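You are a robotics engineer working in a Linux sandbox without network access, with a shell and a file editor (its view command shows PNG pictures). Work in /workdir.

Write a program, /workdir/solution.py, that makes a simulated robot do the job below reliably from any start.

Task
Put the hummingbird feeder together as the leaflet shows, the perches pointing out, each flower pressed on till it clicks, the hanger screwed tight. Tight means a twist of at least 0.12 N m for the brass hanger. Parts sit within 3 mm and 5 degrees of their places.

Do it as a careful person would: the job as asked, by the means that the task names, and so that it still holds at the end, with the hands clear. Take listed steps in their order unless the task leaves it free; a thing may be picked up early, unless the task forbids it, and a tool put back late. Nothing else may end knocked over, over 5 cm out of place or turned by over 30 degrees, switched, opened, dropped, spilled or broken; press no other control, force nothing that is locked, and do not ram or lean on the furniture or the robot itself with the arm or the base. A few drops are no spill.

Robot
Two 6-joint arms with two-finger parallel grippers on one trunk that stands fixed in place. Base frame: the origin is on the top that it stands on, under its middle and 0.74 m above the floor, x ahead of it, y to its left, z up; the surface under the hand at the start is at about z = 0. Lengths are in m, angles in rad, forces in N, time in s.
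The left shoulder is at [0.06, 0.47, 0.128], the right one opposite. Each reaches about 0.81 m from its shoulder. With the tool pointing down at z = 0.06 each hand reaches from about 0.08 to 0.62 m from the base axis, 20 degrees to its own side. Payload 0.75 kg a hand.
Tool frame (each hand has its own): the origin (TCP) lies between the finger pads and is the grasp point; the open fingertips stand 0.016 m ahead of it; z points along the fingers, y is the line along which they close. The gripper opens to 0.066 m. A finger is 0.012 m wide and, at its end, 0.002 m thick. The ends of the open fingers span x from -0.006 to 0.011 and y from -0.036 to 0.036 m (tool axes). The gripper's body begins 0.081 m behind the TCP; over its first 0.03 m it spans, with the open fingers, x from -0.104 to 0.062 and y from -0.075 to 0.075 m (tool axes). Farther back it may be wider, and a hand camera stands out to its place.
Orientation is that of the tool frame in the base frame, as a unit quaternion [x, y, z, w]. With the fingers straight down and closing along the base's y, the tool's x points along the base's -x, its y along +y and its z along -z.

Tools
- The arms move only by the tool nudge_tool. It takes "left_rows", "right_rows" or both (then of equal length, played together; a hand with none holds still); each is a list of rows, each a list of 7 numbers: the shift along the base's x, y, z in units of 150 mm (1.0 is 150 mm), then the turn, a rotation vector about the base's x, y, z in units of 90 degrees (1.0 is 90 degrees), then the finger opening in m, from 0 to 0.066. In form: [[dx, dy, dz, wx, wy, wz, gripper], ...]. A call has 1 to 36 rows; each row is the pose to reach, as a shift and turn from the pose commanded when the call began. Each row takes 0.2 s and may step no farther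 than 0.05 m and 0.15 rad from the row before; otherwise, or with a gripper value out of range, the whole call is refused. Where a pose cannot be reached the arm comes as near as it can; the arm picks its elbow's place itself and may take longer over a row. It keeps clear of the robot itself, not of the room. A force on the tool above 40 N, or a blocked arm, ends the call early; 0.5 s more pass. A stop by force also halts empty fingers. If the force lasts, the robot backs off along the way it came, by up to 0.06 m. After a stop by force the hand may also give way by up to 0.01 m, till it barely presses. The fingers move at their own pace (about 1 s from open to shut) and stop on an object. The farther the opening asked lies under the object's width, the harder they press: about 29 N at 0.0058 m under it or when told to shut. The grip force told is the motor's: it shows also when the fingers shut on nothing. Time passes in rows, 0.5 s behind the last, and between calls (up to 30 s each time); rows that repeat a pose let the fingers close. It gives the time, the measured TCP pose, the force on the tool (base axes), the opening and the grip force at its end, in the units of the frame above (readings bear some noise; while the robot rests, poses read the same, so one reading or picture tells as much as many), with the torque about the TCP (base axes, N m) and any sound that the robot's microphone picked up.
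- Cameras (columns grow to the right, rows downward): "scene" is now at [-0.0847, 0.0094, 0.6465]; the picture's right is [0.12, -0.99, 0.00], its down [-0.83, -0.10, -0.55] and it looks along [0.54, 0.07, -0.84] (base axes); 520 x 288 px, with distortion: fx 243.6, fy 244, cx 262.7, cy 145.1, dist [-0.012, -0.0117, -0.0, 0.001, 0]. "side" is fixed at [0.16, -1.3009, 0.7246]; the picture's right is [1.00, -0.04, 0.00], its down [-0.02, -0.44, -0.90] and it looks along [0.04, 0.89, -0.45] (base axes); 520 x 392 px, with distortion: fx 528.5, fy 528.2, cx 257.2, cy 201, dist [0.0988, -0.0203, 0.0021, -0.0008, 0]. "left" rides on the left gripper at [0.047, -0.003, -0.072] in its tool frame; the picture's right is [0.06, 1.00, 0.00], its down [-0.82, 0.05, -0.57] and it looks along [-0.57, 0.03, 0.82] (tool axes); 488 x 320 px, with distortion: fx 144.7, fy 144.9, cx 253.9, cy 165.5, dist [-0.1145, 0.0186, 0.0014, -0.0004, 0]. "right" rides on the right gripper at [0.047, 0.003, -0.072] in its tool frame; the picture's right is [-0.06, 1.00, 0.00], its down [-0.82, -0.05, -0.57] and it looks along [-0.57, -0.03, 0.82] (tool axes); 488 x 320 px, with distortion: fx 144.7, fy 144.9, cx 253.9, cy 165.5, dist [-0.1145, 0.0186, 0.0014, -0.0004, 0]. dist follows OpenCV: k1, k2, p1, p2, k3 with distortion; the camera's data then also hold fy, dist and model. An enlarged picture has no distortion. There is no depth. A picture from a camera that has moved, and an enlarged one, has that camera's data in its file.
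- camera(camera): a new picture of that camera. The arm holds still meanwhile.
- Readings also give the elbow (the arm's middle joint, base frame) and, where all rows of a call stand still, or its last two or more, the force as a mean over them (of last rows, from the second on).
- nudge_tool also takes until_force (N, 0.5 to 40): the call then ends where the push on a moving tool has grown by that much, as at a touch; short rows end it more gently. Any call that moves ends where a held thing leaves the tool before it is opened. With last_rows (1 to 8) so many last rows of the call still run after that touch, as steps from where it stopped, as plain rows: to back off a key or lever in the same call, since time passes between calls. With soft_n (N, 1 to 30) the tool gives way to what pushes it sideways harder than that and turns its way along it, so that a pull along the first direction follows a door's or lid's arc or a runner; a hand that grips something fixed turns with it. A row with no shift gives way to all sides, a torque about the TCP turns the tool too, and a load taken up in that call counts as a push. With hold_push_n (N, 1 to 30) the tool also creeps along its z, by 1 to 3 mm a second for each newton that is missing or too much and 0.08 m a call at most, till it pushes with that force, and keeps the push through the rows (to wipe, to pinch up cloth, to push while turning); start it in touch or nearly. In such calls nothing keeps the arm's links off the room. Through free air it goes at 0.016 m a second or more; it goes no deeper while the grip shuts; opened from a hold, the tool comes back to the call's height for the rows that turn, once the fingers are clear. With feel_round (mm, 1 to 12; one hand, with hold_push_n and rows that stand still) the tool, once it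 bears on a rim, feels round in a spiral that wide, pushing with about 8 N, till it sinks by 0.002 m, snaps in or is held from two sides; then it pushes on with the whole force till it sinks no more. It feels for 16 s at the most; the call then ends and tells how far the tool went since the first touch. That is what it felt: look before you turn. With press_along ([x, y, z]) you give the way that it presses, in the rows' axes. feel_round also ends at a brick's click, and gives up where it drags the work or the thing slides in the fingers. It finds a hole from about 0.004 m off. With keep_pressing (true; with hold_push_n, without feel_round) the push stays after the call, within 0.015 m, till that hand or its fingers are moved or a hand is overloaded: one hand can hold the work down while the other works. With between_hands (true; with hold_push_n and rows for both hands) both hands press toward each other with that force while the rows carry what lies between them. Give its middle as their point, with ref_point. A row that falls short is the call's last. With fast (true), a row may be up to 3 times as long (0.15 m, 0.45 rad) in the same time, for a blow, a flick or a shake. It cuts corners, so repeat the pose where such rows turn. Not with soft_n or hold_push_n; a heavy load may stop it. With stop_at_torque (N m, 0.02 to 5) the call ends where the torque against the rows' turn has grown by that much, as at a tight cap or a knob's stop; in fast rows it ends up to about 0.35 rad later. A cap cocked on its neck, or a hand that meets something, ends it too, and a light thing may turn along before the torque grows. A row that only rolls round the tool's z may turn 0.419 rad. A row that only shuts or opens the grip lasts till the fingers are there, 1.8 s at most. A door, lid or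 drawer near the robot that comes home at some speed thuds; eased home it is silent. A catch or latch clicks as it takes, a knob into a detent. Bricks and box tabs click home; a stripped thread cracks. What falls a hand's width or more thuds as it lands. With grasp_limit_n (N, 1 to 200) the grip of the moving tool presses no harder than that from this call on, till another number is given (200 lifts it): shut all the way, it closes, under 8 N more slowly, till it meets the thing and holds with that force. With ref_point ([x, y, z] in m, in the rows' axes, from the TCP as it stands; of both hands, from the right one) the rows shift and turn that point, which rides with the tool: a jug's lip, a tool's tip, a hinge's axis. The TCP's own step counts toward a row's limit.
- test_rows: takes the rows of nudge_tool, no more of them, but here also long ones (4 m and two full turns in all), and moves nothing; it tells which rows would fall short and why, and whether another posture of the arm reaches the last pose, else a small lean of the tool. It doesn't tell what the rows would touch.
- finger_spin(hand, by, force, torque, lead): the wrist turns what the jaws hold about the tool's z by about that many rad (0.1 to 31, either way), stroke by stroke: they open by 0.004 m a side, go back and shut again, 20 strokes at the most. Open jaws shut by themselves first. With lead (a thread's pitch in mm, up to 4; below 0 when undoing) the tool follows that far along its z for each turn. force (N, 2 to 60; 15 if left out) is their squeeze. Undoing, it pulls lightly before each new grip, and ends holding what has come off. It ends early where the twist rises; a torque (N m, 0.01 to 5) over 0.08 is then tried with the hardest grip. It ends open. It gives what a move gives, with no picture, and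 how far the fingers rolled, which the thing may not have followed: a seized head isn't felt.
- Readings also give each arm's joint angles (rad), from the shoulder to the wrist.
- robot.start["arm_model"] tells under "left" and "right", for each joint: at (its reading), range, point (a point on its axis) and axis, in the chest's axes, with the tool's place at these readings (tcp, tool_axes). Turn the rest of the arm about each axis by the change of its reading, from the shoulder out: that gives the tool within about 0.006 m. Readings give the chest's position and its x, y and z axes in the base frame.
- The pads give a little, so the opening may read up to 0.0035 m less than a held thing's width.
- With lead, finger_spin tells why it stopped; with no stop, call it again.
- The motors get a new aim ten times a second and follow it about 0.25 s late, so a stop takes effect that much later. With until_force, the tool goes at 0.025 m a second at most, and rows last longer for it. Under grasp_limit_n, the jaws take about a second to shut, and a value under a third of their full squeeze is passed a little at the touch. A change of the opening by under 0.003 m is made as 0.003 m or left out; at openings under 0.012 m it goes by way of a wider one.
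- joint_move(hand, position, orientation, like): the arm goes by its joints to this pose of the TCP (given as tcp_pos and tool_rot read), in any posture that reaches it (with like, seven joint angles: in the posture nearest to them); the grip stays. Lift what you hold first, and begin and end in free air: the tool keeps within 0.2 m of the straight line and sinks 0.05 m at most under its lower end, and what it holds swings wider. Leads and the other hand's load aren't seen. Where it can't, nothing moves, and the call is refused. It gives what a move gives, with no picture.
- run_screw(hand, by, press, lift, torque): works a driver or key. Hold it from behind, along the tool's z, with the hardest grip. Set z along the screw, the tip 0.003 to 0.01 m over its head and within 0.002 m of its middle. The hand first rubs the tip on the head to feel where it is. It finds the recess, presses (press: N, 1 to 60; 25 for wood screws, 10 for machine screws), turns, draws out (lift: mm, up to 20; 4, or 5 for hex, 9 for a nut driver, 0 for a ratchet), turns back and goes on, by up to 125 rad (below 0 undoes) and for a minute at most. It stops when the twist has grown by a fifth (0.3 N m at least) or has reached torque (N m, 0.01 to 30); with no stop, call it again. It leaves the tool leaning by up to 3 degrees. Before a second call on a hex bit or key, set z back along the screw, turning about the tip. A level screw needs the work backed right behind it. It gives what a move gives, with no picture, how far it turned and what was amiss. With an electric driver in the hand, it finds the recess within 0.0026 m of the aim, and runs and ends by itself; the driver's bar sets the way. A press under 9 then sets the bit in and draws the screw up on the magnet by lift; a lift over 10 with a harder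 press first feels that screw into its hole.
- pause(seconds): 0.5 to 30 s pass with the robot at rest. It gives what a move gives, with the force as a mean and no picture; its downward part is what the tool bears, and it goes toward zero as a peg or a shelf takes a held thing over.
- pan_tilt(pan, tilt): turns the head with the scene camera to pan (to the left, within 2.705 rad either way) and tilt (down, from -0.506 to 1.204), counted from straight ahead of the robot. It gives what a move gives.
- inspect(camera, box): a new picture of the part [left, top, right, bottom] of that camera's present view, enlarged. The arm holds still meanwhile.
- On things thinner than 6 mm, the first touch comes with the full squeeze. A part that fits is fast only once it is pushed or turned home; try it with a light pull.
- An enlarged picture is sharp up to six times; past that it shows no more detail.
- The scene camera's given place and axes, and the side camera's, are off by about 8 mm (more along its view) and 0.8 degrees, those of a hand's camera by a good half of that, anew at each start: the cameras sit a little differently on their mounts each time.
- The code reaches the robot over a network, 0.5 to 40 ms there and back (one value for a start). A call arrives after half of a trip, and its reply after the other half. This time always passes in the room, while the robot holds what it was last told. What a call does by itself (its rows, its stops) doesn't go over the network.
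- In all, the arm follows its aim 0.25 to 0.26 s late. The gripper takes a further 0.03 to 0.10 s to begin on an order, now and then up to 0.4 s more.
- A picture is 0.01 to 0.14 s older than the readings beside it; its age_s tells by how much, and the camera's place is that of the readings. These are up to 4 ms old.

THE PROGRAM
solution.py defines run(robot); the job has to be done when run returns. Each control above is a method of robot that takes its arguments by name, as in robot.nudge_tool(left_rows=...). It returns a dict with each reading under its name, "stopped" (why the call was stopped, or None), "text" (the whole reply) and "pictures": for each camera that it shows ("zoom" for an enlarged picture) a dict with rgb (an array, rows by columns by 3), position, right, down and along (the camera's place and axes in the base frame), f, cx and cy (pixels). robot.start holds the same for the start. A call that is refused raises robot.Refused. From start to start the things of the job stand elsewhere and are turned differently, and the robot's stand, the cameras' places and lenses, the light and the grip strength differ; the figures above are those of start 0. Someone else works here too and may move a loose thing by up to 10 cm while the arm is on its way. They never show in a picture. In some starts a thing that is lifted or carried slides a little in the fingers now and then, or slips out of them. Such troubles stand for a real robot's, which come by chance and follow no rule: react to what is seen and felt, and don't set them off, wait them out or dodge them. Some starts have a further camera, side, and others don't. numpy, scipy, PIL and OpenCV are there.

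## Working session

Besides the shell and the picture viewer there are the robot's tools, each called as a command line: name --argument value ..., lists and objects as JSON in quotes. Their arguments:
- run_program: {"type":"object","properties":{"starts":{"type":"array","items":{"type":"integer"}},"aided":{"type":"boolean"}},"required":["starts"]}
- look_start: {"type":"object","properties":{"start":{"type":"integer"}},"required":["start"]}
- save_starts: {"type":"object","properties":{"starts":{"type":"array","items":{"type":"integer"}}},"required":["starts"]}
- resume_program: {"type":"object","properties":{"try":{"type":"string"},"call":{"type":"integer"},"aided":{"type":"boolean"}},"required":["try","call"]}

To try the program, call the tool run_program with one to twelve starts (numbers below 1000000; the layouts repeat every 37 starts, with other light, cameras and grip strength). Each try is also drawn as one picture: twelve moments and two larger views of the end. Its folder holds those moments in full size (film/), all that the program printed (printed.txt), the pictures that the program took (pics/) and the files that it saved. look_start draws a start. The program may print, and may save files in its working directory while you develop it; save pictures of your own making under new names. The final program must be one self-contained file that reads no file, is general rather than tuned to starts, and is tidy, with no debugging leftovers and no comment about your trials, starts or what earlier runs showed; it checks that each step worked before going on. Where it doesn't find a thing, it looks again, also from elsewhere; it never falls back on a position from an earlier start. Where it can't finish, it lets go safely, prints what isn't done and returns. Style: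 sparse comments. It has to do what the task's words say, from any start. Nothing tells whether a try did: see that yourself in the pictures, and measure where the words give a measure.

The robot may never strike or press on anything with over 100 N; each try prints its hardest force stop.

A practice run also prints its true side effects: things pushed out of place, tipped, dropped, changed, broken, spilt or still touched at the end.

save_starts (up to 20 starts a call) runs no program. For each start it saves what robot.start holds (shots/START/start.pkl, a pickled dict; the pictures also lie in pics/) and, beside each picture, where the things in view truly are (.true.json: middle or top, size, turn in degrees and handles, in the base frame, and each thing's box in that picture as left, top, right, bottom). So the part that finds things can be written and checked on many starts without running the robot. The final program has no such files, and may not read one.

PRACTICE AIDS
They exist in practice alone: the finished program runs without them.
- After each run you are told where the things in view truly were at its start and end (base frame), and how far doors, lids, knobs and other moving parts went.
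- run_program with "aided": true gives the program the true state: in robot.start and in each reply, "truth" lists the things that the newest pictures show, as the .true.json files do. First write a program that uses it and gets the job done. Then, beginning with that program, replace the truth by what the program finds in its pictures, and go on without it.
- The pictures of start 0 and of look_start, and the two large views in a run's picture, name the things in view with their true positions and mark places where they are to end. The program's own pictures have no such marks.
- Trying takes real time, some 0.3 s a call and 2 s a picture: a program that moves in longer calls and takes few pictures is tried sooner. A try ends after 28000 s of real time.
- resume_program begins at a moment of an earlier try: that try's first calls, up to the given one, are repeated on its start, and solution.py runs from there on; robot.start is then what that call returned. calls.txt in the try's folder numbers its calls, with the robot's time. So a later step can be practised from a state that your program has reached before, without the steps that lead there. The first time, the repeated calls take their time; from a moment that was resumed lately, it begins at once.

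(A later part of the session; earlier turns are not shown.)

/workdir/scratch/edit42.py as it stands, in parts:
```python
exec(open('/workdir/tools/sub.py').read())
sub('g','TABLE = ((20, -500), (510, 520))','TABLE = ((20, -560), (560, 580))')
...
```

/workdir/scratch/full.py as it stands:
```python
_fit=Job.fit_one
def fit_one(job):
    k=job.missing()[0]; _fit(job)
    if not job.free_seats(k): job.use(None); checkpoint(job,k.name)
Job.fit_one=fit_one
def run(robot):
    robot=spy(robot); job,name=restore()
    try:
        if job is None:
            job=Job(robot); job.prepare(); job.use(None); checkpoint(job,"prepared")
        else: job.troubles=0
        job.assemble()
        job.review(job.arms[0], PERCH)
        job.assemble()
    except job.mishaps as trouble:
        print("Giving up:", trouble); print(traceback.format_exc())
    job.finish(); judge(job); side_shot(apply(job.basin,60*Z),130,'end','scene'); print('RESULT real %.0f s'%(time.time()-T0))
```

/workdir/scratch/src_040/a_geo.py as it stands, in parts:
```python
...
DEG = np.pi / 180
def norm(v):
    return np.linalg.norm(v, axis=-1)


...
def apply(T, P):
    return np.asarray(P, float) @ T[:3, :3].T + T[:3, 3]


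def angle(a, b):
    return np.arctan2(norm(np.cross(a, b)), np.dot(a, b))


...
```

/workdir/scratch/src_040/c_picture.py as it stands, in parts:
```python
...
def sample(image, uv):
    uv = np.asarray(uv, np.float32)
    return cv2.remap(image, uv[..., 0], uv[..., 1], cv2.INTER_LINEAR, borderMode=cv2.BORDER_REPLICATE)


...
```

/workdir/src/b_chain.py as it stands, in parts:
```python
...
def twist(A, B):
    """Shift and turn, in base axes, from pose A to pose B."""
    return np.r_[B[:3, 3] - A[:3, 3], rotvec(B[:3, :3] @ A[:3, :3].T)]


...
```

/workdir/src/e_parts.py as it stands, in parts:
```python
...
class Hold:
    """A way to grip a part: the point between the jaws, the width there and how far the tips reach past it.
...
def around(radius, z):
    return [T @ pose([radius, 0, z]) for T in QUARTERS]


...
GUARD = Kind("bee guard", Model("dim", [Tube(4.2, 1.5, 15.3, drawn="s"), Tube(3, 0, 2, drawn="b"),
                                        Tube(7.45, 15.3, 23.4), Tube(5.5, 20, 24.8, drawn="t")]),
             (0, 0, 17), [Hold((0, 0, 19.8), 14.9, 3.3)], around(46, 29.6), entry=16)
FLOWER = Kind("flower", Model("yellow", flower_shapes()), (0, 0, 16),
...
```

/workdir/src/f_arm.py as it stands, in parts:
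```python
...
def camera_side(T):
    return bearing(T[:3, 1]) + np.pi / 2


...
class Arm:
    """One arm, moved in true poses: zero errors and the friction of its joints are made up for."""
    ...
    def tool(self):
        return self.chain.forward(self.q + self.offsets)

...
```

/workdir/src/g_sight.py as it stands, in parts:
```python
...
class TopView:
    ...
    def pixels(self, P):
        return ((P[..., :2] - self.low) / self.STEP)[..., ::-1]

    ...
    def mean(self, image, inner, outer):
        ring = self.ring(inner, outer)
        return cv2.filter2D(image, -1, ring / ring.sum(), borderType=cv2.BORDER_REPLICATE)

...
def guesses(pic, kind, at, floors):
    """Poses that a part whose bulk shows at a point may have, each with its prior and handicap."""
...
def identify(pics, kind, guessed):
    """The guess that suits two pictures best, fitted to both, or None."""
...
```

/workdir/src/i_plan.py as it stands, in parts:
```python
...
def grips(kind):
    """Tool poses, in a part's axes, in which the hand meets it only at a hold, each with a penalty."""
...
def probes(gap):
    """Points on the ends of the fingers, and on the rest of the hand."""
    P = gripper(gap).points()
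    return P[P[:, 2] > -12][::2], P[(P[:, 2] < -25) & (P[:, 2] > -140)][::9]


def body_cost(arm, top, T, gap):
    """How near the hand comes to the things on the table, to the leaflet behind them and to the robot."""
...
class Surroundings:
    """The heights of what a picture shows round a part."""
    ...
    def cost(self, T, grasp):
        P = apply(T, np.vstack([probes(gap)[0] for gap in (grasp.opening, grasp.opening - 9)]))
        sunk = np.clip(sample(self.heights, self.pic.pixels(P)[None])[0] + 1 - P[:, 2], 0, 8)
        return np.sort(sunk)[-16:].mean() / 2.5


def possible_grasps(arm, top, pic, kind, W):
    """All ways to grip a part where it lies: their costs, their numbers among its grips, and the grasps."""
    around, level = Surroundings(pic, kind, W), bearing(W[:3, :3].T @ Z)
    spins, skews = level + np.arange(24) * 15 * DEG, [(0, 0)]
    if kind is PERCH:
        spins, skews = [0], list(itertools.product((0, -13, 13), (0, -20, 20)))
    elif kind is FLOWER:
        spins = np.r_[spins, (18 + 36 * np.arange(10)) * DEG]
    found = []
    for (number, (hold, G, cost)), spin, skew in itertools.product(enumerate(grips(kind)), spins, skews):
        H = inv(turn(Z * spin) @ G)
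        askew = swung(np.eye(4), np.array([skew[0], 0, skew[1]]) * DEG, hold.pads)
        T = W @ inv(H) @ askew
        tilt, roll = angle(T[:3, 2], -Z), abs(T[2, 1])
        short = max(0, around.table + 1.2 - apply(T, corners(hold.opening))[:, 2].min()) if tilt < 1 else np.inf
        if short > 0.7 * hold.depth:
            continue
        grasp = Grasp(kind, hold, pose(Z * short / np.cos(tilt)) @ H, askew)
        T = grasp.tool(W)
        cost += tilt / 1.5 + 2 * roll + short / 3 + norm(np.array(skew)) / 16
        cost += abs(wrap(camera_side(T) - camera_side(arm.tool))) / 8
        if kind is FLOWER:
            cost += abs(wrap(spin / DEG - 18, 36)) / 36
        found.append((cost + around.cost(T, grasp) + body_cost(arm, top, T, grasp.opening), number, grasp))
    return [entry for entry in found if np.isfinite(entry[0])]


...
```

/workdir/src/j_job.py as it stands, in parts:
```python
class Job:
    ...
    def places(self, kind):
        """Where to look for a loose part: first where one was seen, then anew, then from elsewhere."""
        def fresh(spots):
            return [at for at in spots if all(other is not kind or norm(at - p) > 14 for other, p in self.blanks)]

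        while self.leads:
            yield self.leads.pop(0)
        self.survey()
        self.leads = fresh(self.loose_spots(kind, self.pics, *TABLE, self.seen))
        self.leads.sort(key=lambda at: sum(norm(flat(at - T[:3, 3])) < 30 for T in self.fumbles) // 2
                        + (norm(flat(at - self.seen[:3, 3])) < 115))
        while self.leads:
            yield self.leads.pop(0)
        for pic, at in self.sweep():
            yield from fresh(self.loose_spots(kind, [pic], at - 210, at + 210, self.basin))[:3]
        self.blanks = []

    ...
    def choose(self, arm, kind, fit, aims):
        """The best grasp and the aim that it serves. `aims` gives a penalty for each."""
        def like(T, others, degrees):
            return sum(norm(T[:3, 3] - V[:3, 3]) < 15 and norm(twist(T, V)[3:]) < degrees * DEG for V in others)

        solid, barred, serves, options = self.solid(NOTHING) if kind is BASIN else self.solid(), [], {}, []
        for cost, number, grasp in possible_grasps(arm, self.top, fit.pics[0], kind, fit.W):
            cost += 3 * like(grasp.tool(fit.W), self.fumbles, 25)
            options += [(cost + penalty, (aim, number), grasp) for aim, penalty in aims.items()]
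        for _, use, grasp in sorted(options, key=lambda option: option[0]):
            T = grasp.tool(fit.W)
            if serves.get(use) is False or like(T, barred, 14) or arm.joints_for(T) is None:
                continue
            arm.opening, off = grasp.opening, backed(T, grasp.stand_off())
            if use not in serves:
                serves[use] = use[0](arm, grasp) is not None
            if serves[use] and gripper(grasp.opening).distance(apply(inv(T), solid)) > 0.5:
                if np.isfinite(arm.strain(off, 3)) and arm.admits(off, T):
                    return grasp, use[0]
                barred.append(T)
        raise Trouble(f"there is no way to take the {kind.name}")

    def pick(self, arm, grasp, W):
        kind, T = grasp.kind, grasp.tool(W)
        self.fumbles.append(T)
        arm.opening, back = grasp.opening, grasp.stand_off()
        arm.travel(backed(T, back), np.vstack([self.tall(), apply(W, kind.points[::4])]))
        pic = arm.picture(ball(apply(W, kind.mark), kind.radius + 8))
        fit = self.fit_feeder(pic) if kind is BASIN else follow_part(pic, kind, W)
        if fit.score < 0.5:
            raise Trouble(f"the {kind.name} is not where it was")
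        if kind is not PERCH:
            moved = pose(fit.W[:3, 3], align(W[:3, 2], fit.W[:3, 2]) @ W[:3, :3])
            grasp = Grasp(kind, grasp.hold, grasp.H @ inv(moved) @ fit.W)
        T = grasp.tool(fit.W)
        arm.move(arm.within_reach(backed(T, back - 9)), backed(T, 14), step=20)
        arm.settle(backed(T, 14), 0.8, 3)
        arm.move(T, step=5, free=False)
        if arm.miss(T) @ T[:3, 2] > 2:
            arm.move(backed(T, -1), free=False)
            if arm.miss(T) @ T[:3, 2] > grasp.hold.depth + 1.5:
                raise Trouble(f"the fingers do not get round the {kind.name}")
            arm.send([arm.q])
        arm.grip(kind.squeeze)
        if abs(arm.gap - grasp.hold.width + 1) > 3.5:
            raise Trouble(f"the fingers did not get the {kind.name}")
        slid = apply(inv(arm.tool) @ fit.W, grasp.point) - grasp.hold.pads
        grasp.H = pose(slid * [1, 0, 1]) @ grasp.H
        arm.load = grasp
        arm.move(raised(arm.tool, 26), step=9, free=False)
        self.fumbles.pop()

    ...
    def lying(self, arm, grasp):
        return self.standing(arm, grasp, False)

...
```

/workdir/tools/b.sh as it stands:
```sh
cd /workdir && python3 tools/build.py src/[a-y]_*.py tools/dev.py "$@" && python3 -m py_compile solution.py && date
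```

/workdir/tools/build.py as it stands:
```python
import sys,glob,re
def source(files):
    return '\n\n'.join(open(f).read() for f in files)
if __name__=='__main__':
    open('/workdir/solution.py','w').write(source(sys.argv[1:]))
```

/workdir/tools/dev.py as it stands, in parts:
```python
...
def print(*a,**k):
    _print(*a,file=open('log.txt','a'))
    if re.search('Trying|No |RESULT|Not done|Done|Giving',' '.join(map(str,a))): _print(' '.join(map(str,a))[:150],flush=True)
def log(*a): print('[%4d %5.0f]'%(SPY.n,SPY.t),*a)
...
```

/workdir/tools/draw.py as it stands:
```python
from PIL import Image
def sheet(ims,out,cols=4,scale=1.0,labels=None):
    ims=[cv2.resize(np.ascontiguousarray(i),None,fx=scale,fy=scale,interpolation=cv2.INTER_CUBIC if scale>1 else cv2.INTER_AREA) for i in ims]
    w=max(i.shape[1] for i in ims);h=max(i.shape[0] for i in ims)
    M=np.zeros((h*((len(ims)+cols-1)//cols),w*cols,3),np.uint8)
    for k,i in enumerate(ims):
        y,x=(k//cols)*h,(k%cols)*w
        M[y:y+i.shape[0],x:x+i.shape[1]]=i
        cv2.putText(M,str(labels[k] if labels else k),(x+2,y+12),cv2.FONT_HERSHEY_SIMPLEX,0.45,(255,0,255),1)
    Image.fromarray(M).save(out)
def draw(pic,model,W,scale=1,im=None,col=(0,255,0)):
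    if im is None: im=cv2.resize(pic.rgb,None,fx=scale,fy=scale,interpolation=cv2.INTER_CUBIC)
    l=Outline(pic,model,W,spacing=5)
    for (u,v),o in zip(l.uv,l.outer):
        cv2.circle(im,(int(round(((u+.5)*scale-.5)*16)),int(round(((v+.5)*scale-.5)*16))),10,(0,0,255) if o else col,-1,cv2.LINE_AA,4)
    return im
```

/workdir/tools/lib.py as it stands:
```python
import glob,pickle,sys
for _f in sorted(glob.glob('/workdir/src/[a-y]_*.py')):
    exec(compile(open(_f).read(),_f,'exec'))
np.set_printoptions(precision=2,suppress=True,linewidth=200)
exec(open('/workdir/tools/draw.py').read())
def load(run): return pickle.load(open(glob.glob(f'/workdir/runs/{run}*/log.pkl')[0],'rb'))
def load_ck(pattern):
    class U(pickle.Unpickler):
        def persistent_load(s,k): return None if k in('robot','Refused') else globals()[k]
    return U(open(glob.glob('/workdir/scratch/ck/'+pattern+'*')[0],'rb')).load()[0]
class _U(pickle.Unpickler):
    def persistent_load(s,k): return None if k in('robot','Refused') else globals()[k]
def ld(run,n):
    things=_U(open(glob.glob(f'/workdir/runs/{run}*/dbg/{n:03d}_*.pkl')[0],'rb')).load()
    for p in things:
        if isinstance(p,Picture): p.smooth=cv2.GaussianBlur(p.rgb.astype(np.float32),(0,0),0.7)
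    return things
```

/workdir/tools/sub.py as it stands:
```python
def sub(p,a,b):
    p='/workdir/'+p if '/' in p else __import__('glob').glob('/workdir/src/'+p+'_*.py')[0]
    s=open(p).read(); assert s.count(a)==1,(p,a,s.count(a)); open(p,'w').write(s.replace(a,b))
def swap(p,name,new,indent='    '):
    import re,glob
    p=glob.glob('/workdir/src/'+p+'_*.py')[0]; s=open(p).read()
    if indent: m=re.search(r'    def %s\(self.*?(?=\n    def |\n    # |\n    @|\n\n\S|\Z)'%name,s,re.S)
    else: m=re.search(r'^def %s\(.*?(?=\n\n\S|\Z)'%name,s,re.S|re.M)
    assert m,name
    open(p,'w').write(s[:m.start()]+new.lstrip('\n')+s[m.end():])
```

```bash
cd /workdir && python3 - <<'E'
from PIL import Image, ImageDraw
import glob
L=[('041_start47',72),('041_start47',75),('041_start47',76),('041_start18',85),('041_start18',87),('041_start18',92),('041_start18',115),('041_start18',120),('041_start18',135),('041_start18',153),('041_start18',205),('041_start37',49)]
im=Image.new('RGB',(390*4,256*3)); d=ImageDraw.Draw(im)
for k,(r,n) in enumerate(L):
    im.paste(Image.open(glob.glob(f'/workdir/runs/{r}/dbg/{n:03d}_*.jpg')[0]).resize((390,256)),(k%4*390,k//4*256)); d.text((k%4*390+2,k//4*256+2),f'{r} {n}',fill=(255,0,255))
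im.save('scratch/a.png')
E
sed -n '/Trying again: the fingers did not get the bee guard/,/does not go onto/p' runs/041_start18/log.txt | tail -22 | cut -c1-200
```

```text
Trying again: the fingers did not get the bee guard
[ 535   671]   feeder #136 score 0.96/0.83 share 1.00 [276.   53.2   1.4] tilt 0@14 yaw -32
[ 535   671] survey #137
[ 537   676] no guess bee guard [173.2  95.7] #138
[ 537   676] no guess bee guard [195.7 113.7] #139
[ 539   679] no guess bee guard [354.7 136.2] #140
[ 541   682] identify bee guard #141 #142 NONE
[ 543   685] no guess bee guard [371.2   1.2] #143
[ 545   689] identify bee guard #144 #145 score 1.13/0.85 share 1.00 [318.9  23.8  29.7] tilt 1@109 yaw 0 TRUE [322.  26.  42.] [0.029, 0.054] 0
[ 547   691] no guess bee guard [225.7 -10.8] #146
[ 547   691] no guess bee guard [230.2 -42.3] #147
[ 552   704] identify bee guard #148 #149 score 0.94/0.58 share 1.00 [290.1 -47.1   4.2] tilt 74@-116 yaw -155 TRUE [287. -62.   6.] [-0.005, 0.018] 78
[ 552   704]   grasp right goal_for width 14.9 pitch 48 tilt 29 side 68 skew [0. 0. 0.] tests 9
[ 555   713]   follow bee guard #150 score 0.66/0.42 share 1.00 [ 2.   1.6  4.5 -0.1  1.5 -0.2]
[ 561   719]   picked gap 13.299999999999999 force 28.9
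[ 561   719]   vantage [ 0.  0. 45.] tilt 47 side -48 at [308.6  84.1  57.2]
[ 566   740]   held #151 score 0.61/0.34 share 0.56 hold moved [ 6.7 -0.  -4.7] [-5.6  9.  -4.8]
[ 567   740]   feeder #152 score 0.83/0.68 share 0.53 [-1.   2.2  1.5  0.   0.5 -0.3]
[ 567   740]   vantage [ 0.  0. 45.] tilt 57 side -56 at [304.7  90.6  59.6]
[ 569   742]   held #153 score 0.72/0.30 share 0.69 hold moved [-5.9 -0.  16.1] [-2.4  5.9 -1.2]
[ 570   742]   feeder #154 score 0.86/0.70 share 0.47 [-0.2 -0.5  0.2 -0.3 -0.   0.1]
Trying again: the bee guard does not go onto its seat
```

View /workdir/scratch/a.png

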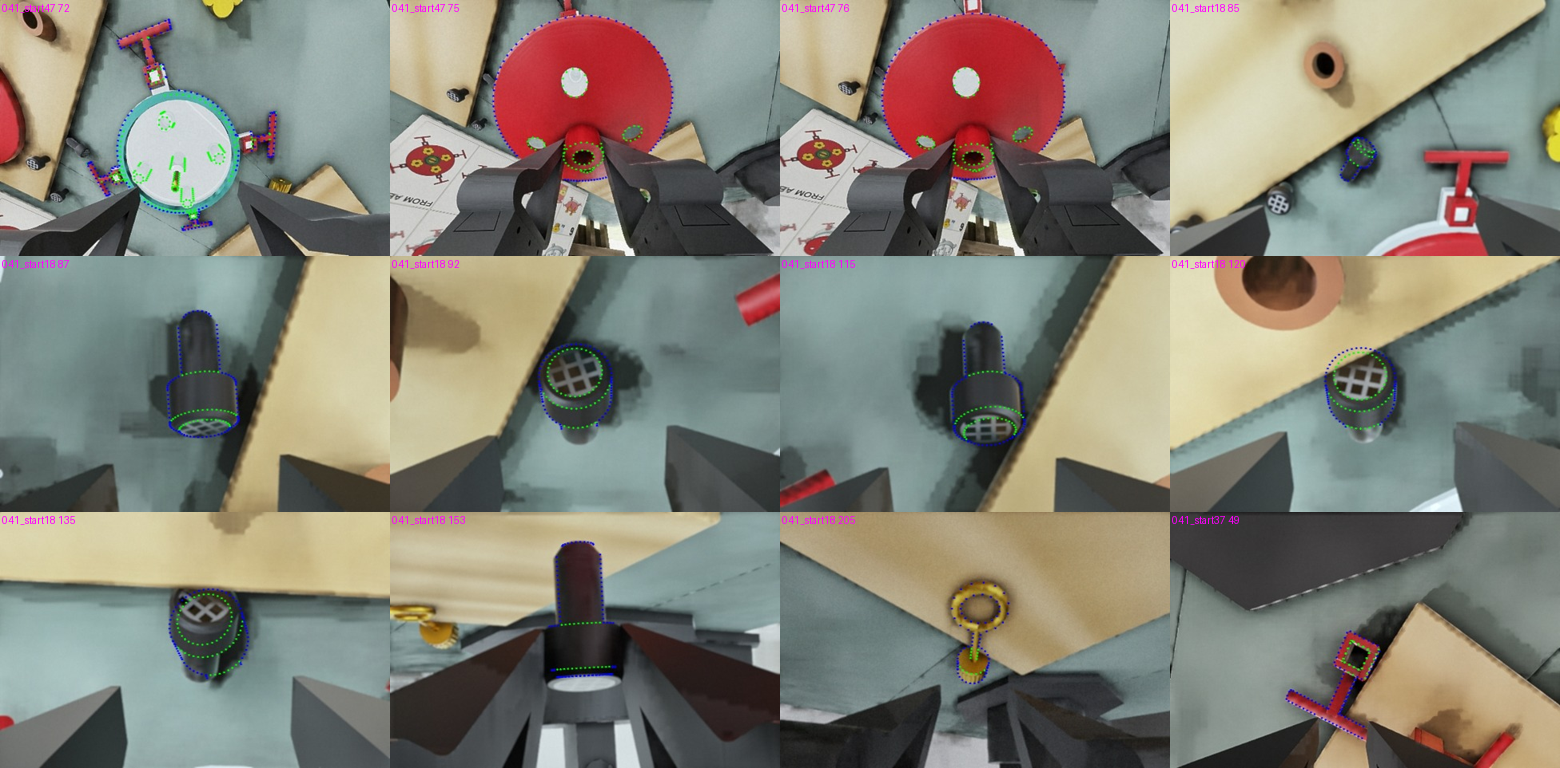

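```bash
cd /workdir && cat > scratch/edit42b.py <<'E'
exec(open('/workdir/tools/sub.py').read())
sub('e','(0, 0, 17), [Hold((0, 0, 19.8), 14.9, 3.3)], around(46, 29.6), entry=16)','(0, 0, 17), [Hold((0, 0, 19.8), 14.9, 3.3), Hold((0, 0, 7), 8.4, 3, {0: 0.5})], around(46, 29.6), entry=16)')
sub('i','return np.sort(sunk)[-16:].mean() / 2.5','return np.sort(sunk)[-16:].mean() / 1.8')
sub('j','''        def like(T, others, degrees):
            return sum(norm(T[:3, 3] - V[:3, 3]) < 15 and norm(twist(T, V)[3:]) < degrees * DEG for V in others)

''','''        def like(T, others, degrees):
            return sum(norm(T[:3, 3] - V[:3, 3]) < 15 and norm(twist(T, V)[3:]) < degrees * DEG for V in others)

''')
sub('j','''            cost += 3 * like(grasp.tool(fit.W), self.fumbles, 25)
''','''            T = grasp.tool(fit.W)
            failed = [V for hold, V in self.fumbles if hold is grasp.hold and norm(T[:3, 3] - V[:3, 3]) < 25]
            cost += 2 * like(T, failed, 25) + 1.5 * sum(abs(T[:3, 1] @ V[:3, 1]) > 0.9 for V in failed)
''')
sub('j','self.fumbles.append(T)','self.fumbles.append((grasp.hold, T))')
sub('j','< 30 for T in self.fumbles) // 2','< 30 for _, T in self.fumbles) // 2')
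E
python3 scratch/edit42b.py; cat > scratch/t14.py <<'E'
exec(open('/workdir/tools/lib.py').read())
import re,time
t=re.findall(r'CHECKPOINT cover call \d+ t ([\d.]+)',open('runs/041_start18/log.txt').read())[0]
job=load_ck('%.1f'%float(t)); Arm.hindered=lambda s,p:[]; job.fumbles=[]
for n in (86,):
    p0,p1,kind,(at,floors),t=ld('041_start18',n)
    fit=identify([p0,p1],kind,guesses(p0,kind,at,floors)); arm=job.arms[1]; arm.q=p1.q
    for k in range(5):
        t0=time.time()
        g,aim=job.choose(arm,kind,fit,{job.goal_for:0,job.standing:4.5,job.lying:6}); T=g.tool(fit.W)
        print(aim.__name__,g.hold.width,'pitch %.0f tilt %.0f side %.0f'%(angle(g.H[:3,2],-Z)/DEG,angle(T[:3,2],-Z)/DEG,camera_side(T)/DEG),'around %.1f'%Surroundings(p0,kind,fit.W).cost(T,g),round(time.time()-t0,1)); job.fumbles.append((g.hold,T))
print(sorted({(g[0].width,round(angle(g[1][:3,2],-Z)/DEG)) for g in grips(GUARD)}))
E
python3 scratch/t14.py
```

```text
goal_for 14.9 pitch 48 tilt 31 side 23 around 1.7 0.4
goal_for 14.9 pitch 48 tilt 31 side 31 around 2.2 0.3
goal_for 14.9 pitch 48 tilt 31 side 211 around 3.1 0.2
goal_for 14.9 pitch 48 tilt 31 side 23 around 1.7 0.3
goal_for 14.9 pitch 48 tilt 31 side 31 around 2.2 0.4
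[(8.4, 84), (8.4, 96), (8.4, 108), (8.4, 120), (8.4, 132), (8.4, 144), (8.4, 156), (8.4, 168), (8.4, 180), (14.9, 0), (14.9, 12), (14.9, 24), (14.9, 36), (14.9, 48), (14.9, 60), (14.9, 72), (14.9, 84), (14.9, 96), (14.9, 108), (14.9, 120), (14.9, 132), (14.9, 144), (14.9, 156), (14.9, 168), (14.9, 180)]
```

```bash
cd /workdir && cat > scratch/edit42c.py <<'E'
exec(open('/workdir/tools/sub.py').read())
swap('i','cost','''
    def cost(self, T, *gaps):
        P = apply(T, np.vstack([probes(gap)[0] for gap in gaps]))
        sunk = np.clip(sample(self.heights, self.pic.pixels(P)[None])[0] + 1 - P[:, 2], 0, 8)
        return np.sort(sunk)[-16:].mean() / 1.8
''')
sub('i','''        found.append((cost + around.cost(T, grasp) + body_cost(arm, top, T, grasp.opening), number, grasp))
''','''        crowding = around.cost(T, hold.opening, hold.opening - 9)
        if crowding > 1 and not any(skew):
            crowding, grasp.opening = min((crowding, hold.opening), (1 + around.cost(T, hold.opening - 7), hold.opening - 7))
        found.append((cost + crowding + body_cost(arm, top, T, grasp.opening), number, grasp))
''')
E
python3 scratch/edit42c.py; sed -i 's/Surroundings(p0,kind,fit.W).cost(T,g)/Surroundings(p0,kind,fit.W).cost(T,g.opening),g.opening/; s/range(5)/range(7)/' scratch/t14.py; cat >> scratch/t14.py <<'E'
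G=sorted((g for g in possible_grasps(arm,job.top,p0,kind,fit.W) if g[2].hold.width<9),key=lambda g:g[0])
print([(round(g[0],1),round(angle(g[2].H[:3,2],-Z)/DEG),job.lying(arm,g[2]) is not None) for g in G[:4]])
E
python3 scratch/t14.py
```

```text
goal_for 14.9 pitch 48 tilt 31 side 23 around 0.2 27 0.4
goal_for 14.9 pitch 48 tilt 31 side 211 around 1.2 20 0.2
goal_for 14.9 pitch 48 tilt 31 side 31 around 0.9 27 0.3
goal_for 14.9 pitch 48 tilt 31 side 23 around 0.2 27 0.3
goal_for 14.9 pitch 48 tilt 31 side 211 around 1.2 20 0.3
goal_for 14.9 pitch 48 tilt 31 side 203 around 3.0 27 0.2
goal_for 14.9 pitch 48 tilt 31 side 31 around 0.9 27 0.5
[(8.4, 84), (8.4, 96), (8.4, 108), (8.4, 120), (8.4, 132), (8.4, 144), (8.4, 156), (8.4, 168), (8.4, 180), (14.9, 0), (14.9, 12), (14.9, 24), (14.9, 36), (14.9, 48), (14.9, 60), (14.9, 72), (14.9, 84), (14.9, 96), (14.9, 108), (14.9, 120), (14.9, 132), (14.9, 144), (14.9, 156), (14.9, 168), (14.9, 180)]
[(np.float64(7.4), 84, True), (np.float64(7.7), 84, True), (np.float64(7.8), 96, True), (np.float64(8.1), 108, True)]
```

```bash
cd /workdir && python3 - <<'E'
exec(open('/workdir/tools/sub.py').read())
sub('i','around.cost(T, hold.opening, hold.opening - 9)','around.cost(T, hold.opening + 3, hold.opening - 8)')
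sub('i','1 + around.cost(T, hold.opening - 7)','1 + around.cost(T, hold.opening - 5)')
sub('j','cost += 2 * like(T, failed, 25) + 1.5 * sum(','cost += 1.5 * like(T, failed, 25) + 2.5 * sum(')
E
python3 scratch/t14.py | head -7; sh tools/b.sh scratch/full.py; cp -r src scratch/src_042
```

```text
goal_for 14.9 pitch 48 tilt 31 side 31 around 0.9 27 0.4
goal_for 14.9 pitch 48 tilt 31 side 23 around 0.2 27 0.3
goal_for 14.9 pitch 48 tilt 31 side 211 around 1.2 20 0.2
goal_for 14.9 pitch 48 tilt 31 side 203 around 3.0 27 0.2
goal_for 14.9 pitch 48 tilt 31 side 31 around 0.9 27 0.3
goal_for 14.9 pitch 48 tilt 31 side 23 around 0.2 27 1.0
lying 8.4 pitch 84 tilt 8 side 27 around 2.7 13 0.9
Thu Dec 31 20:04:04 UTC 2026
```

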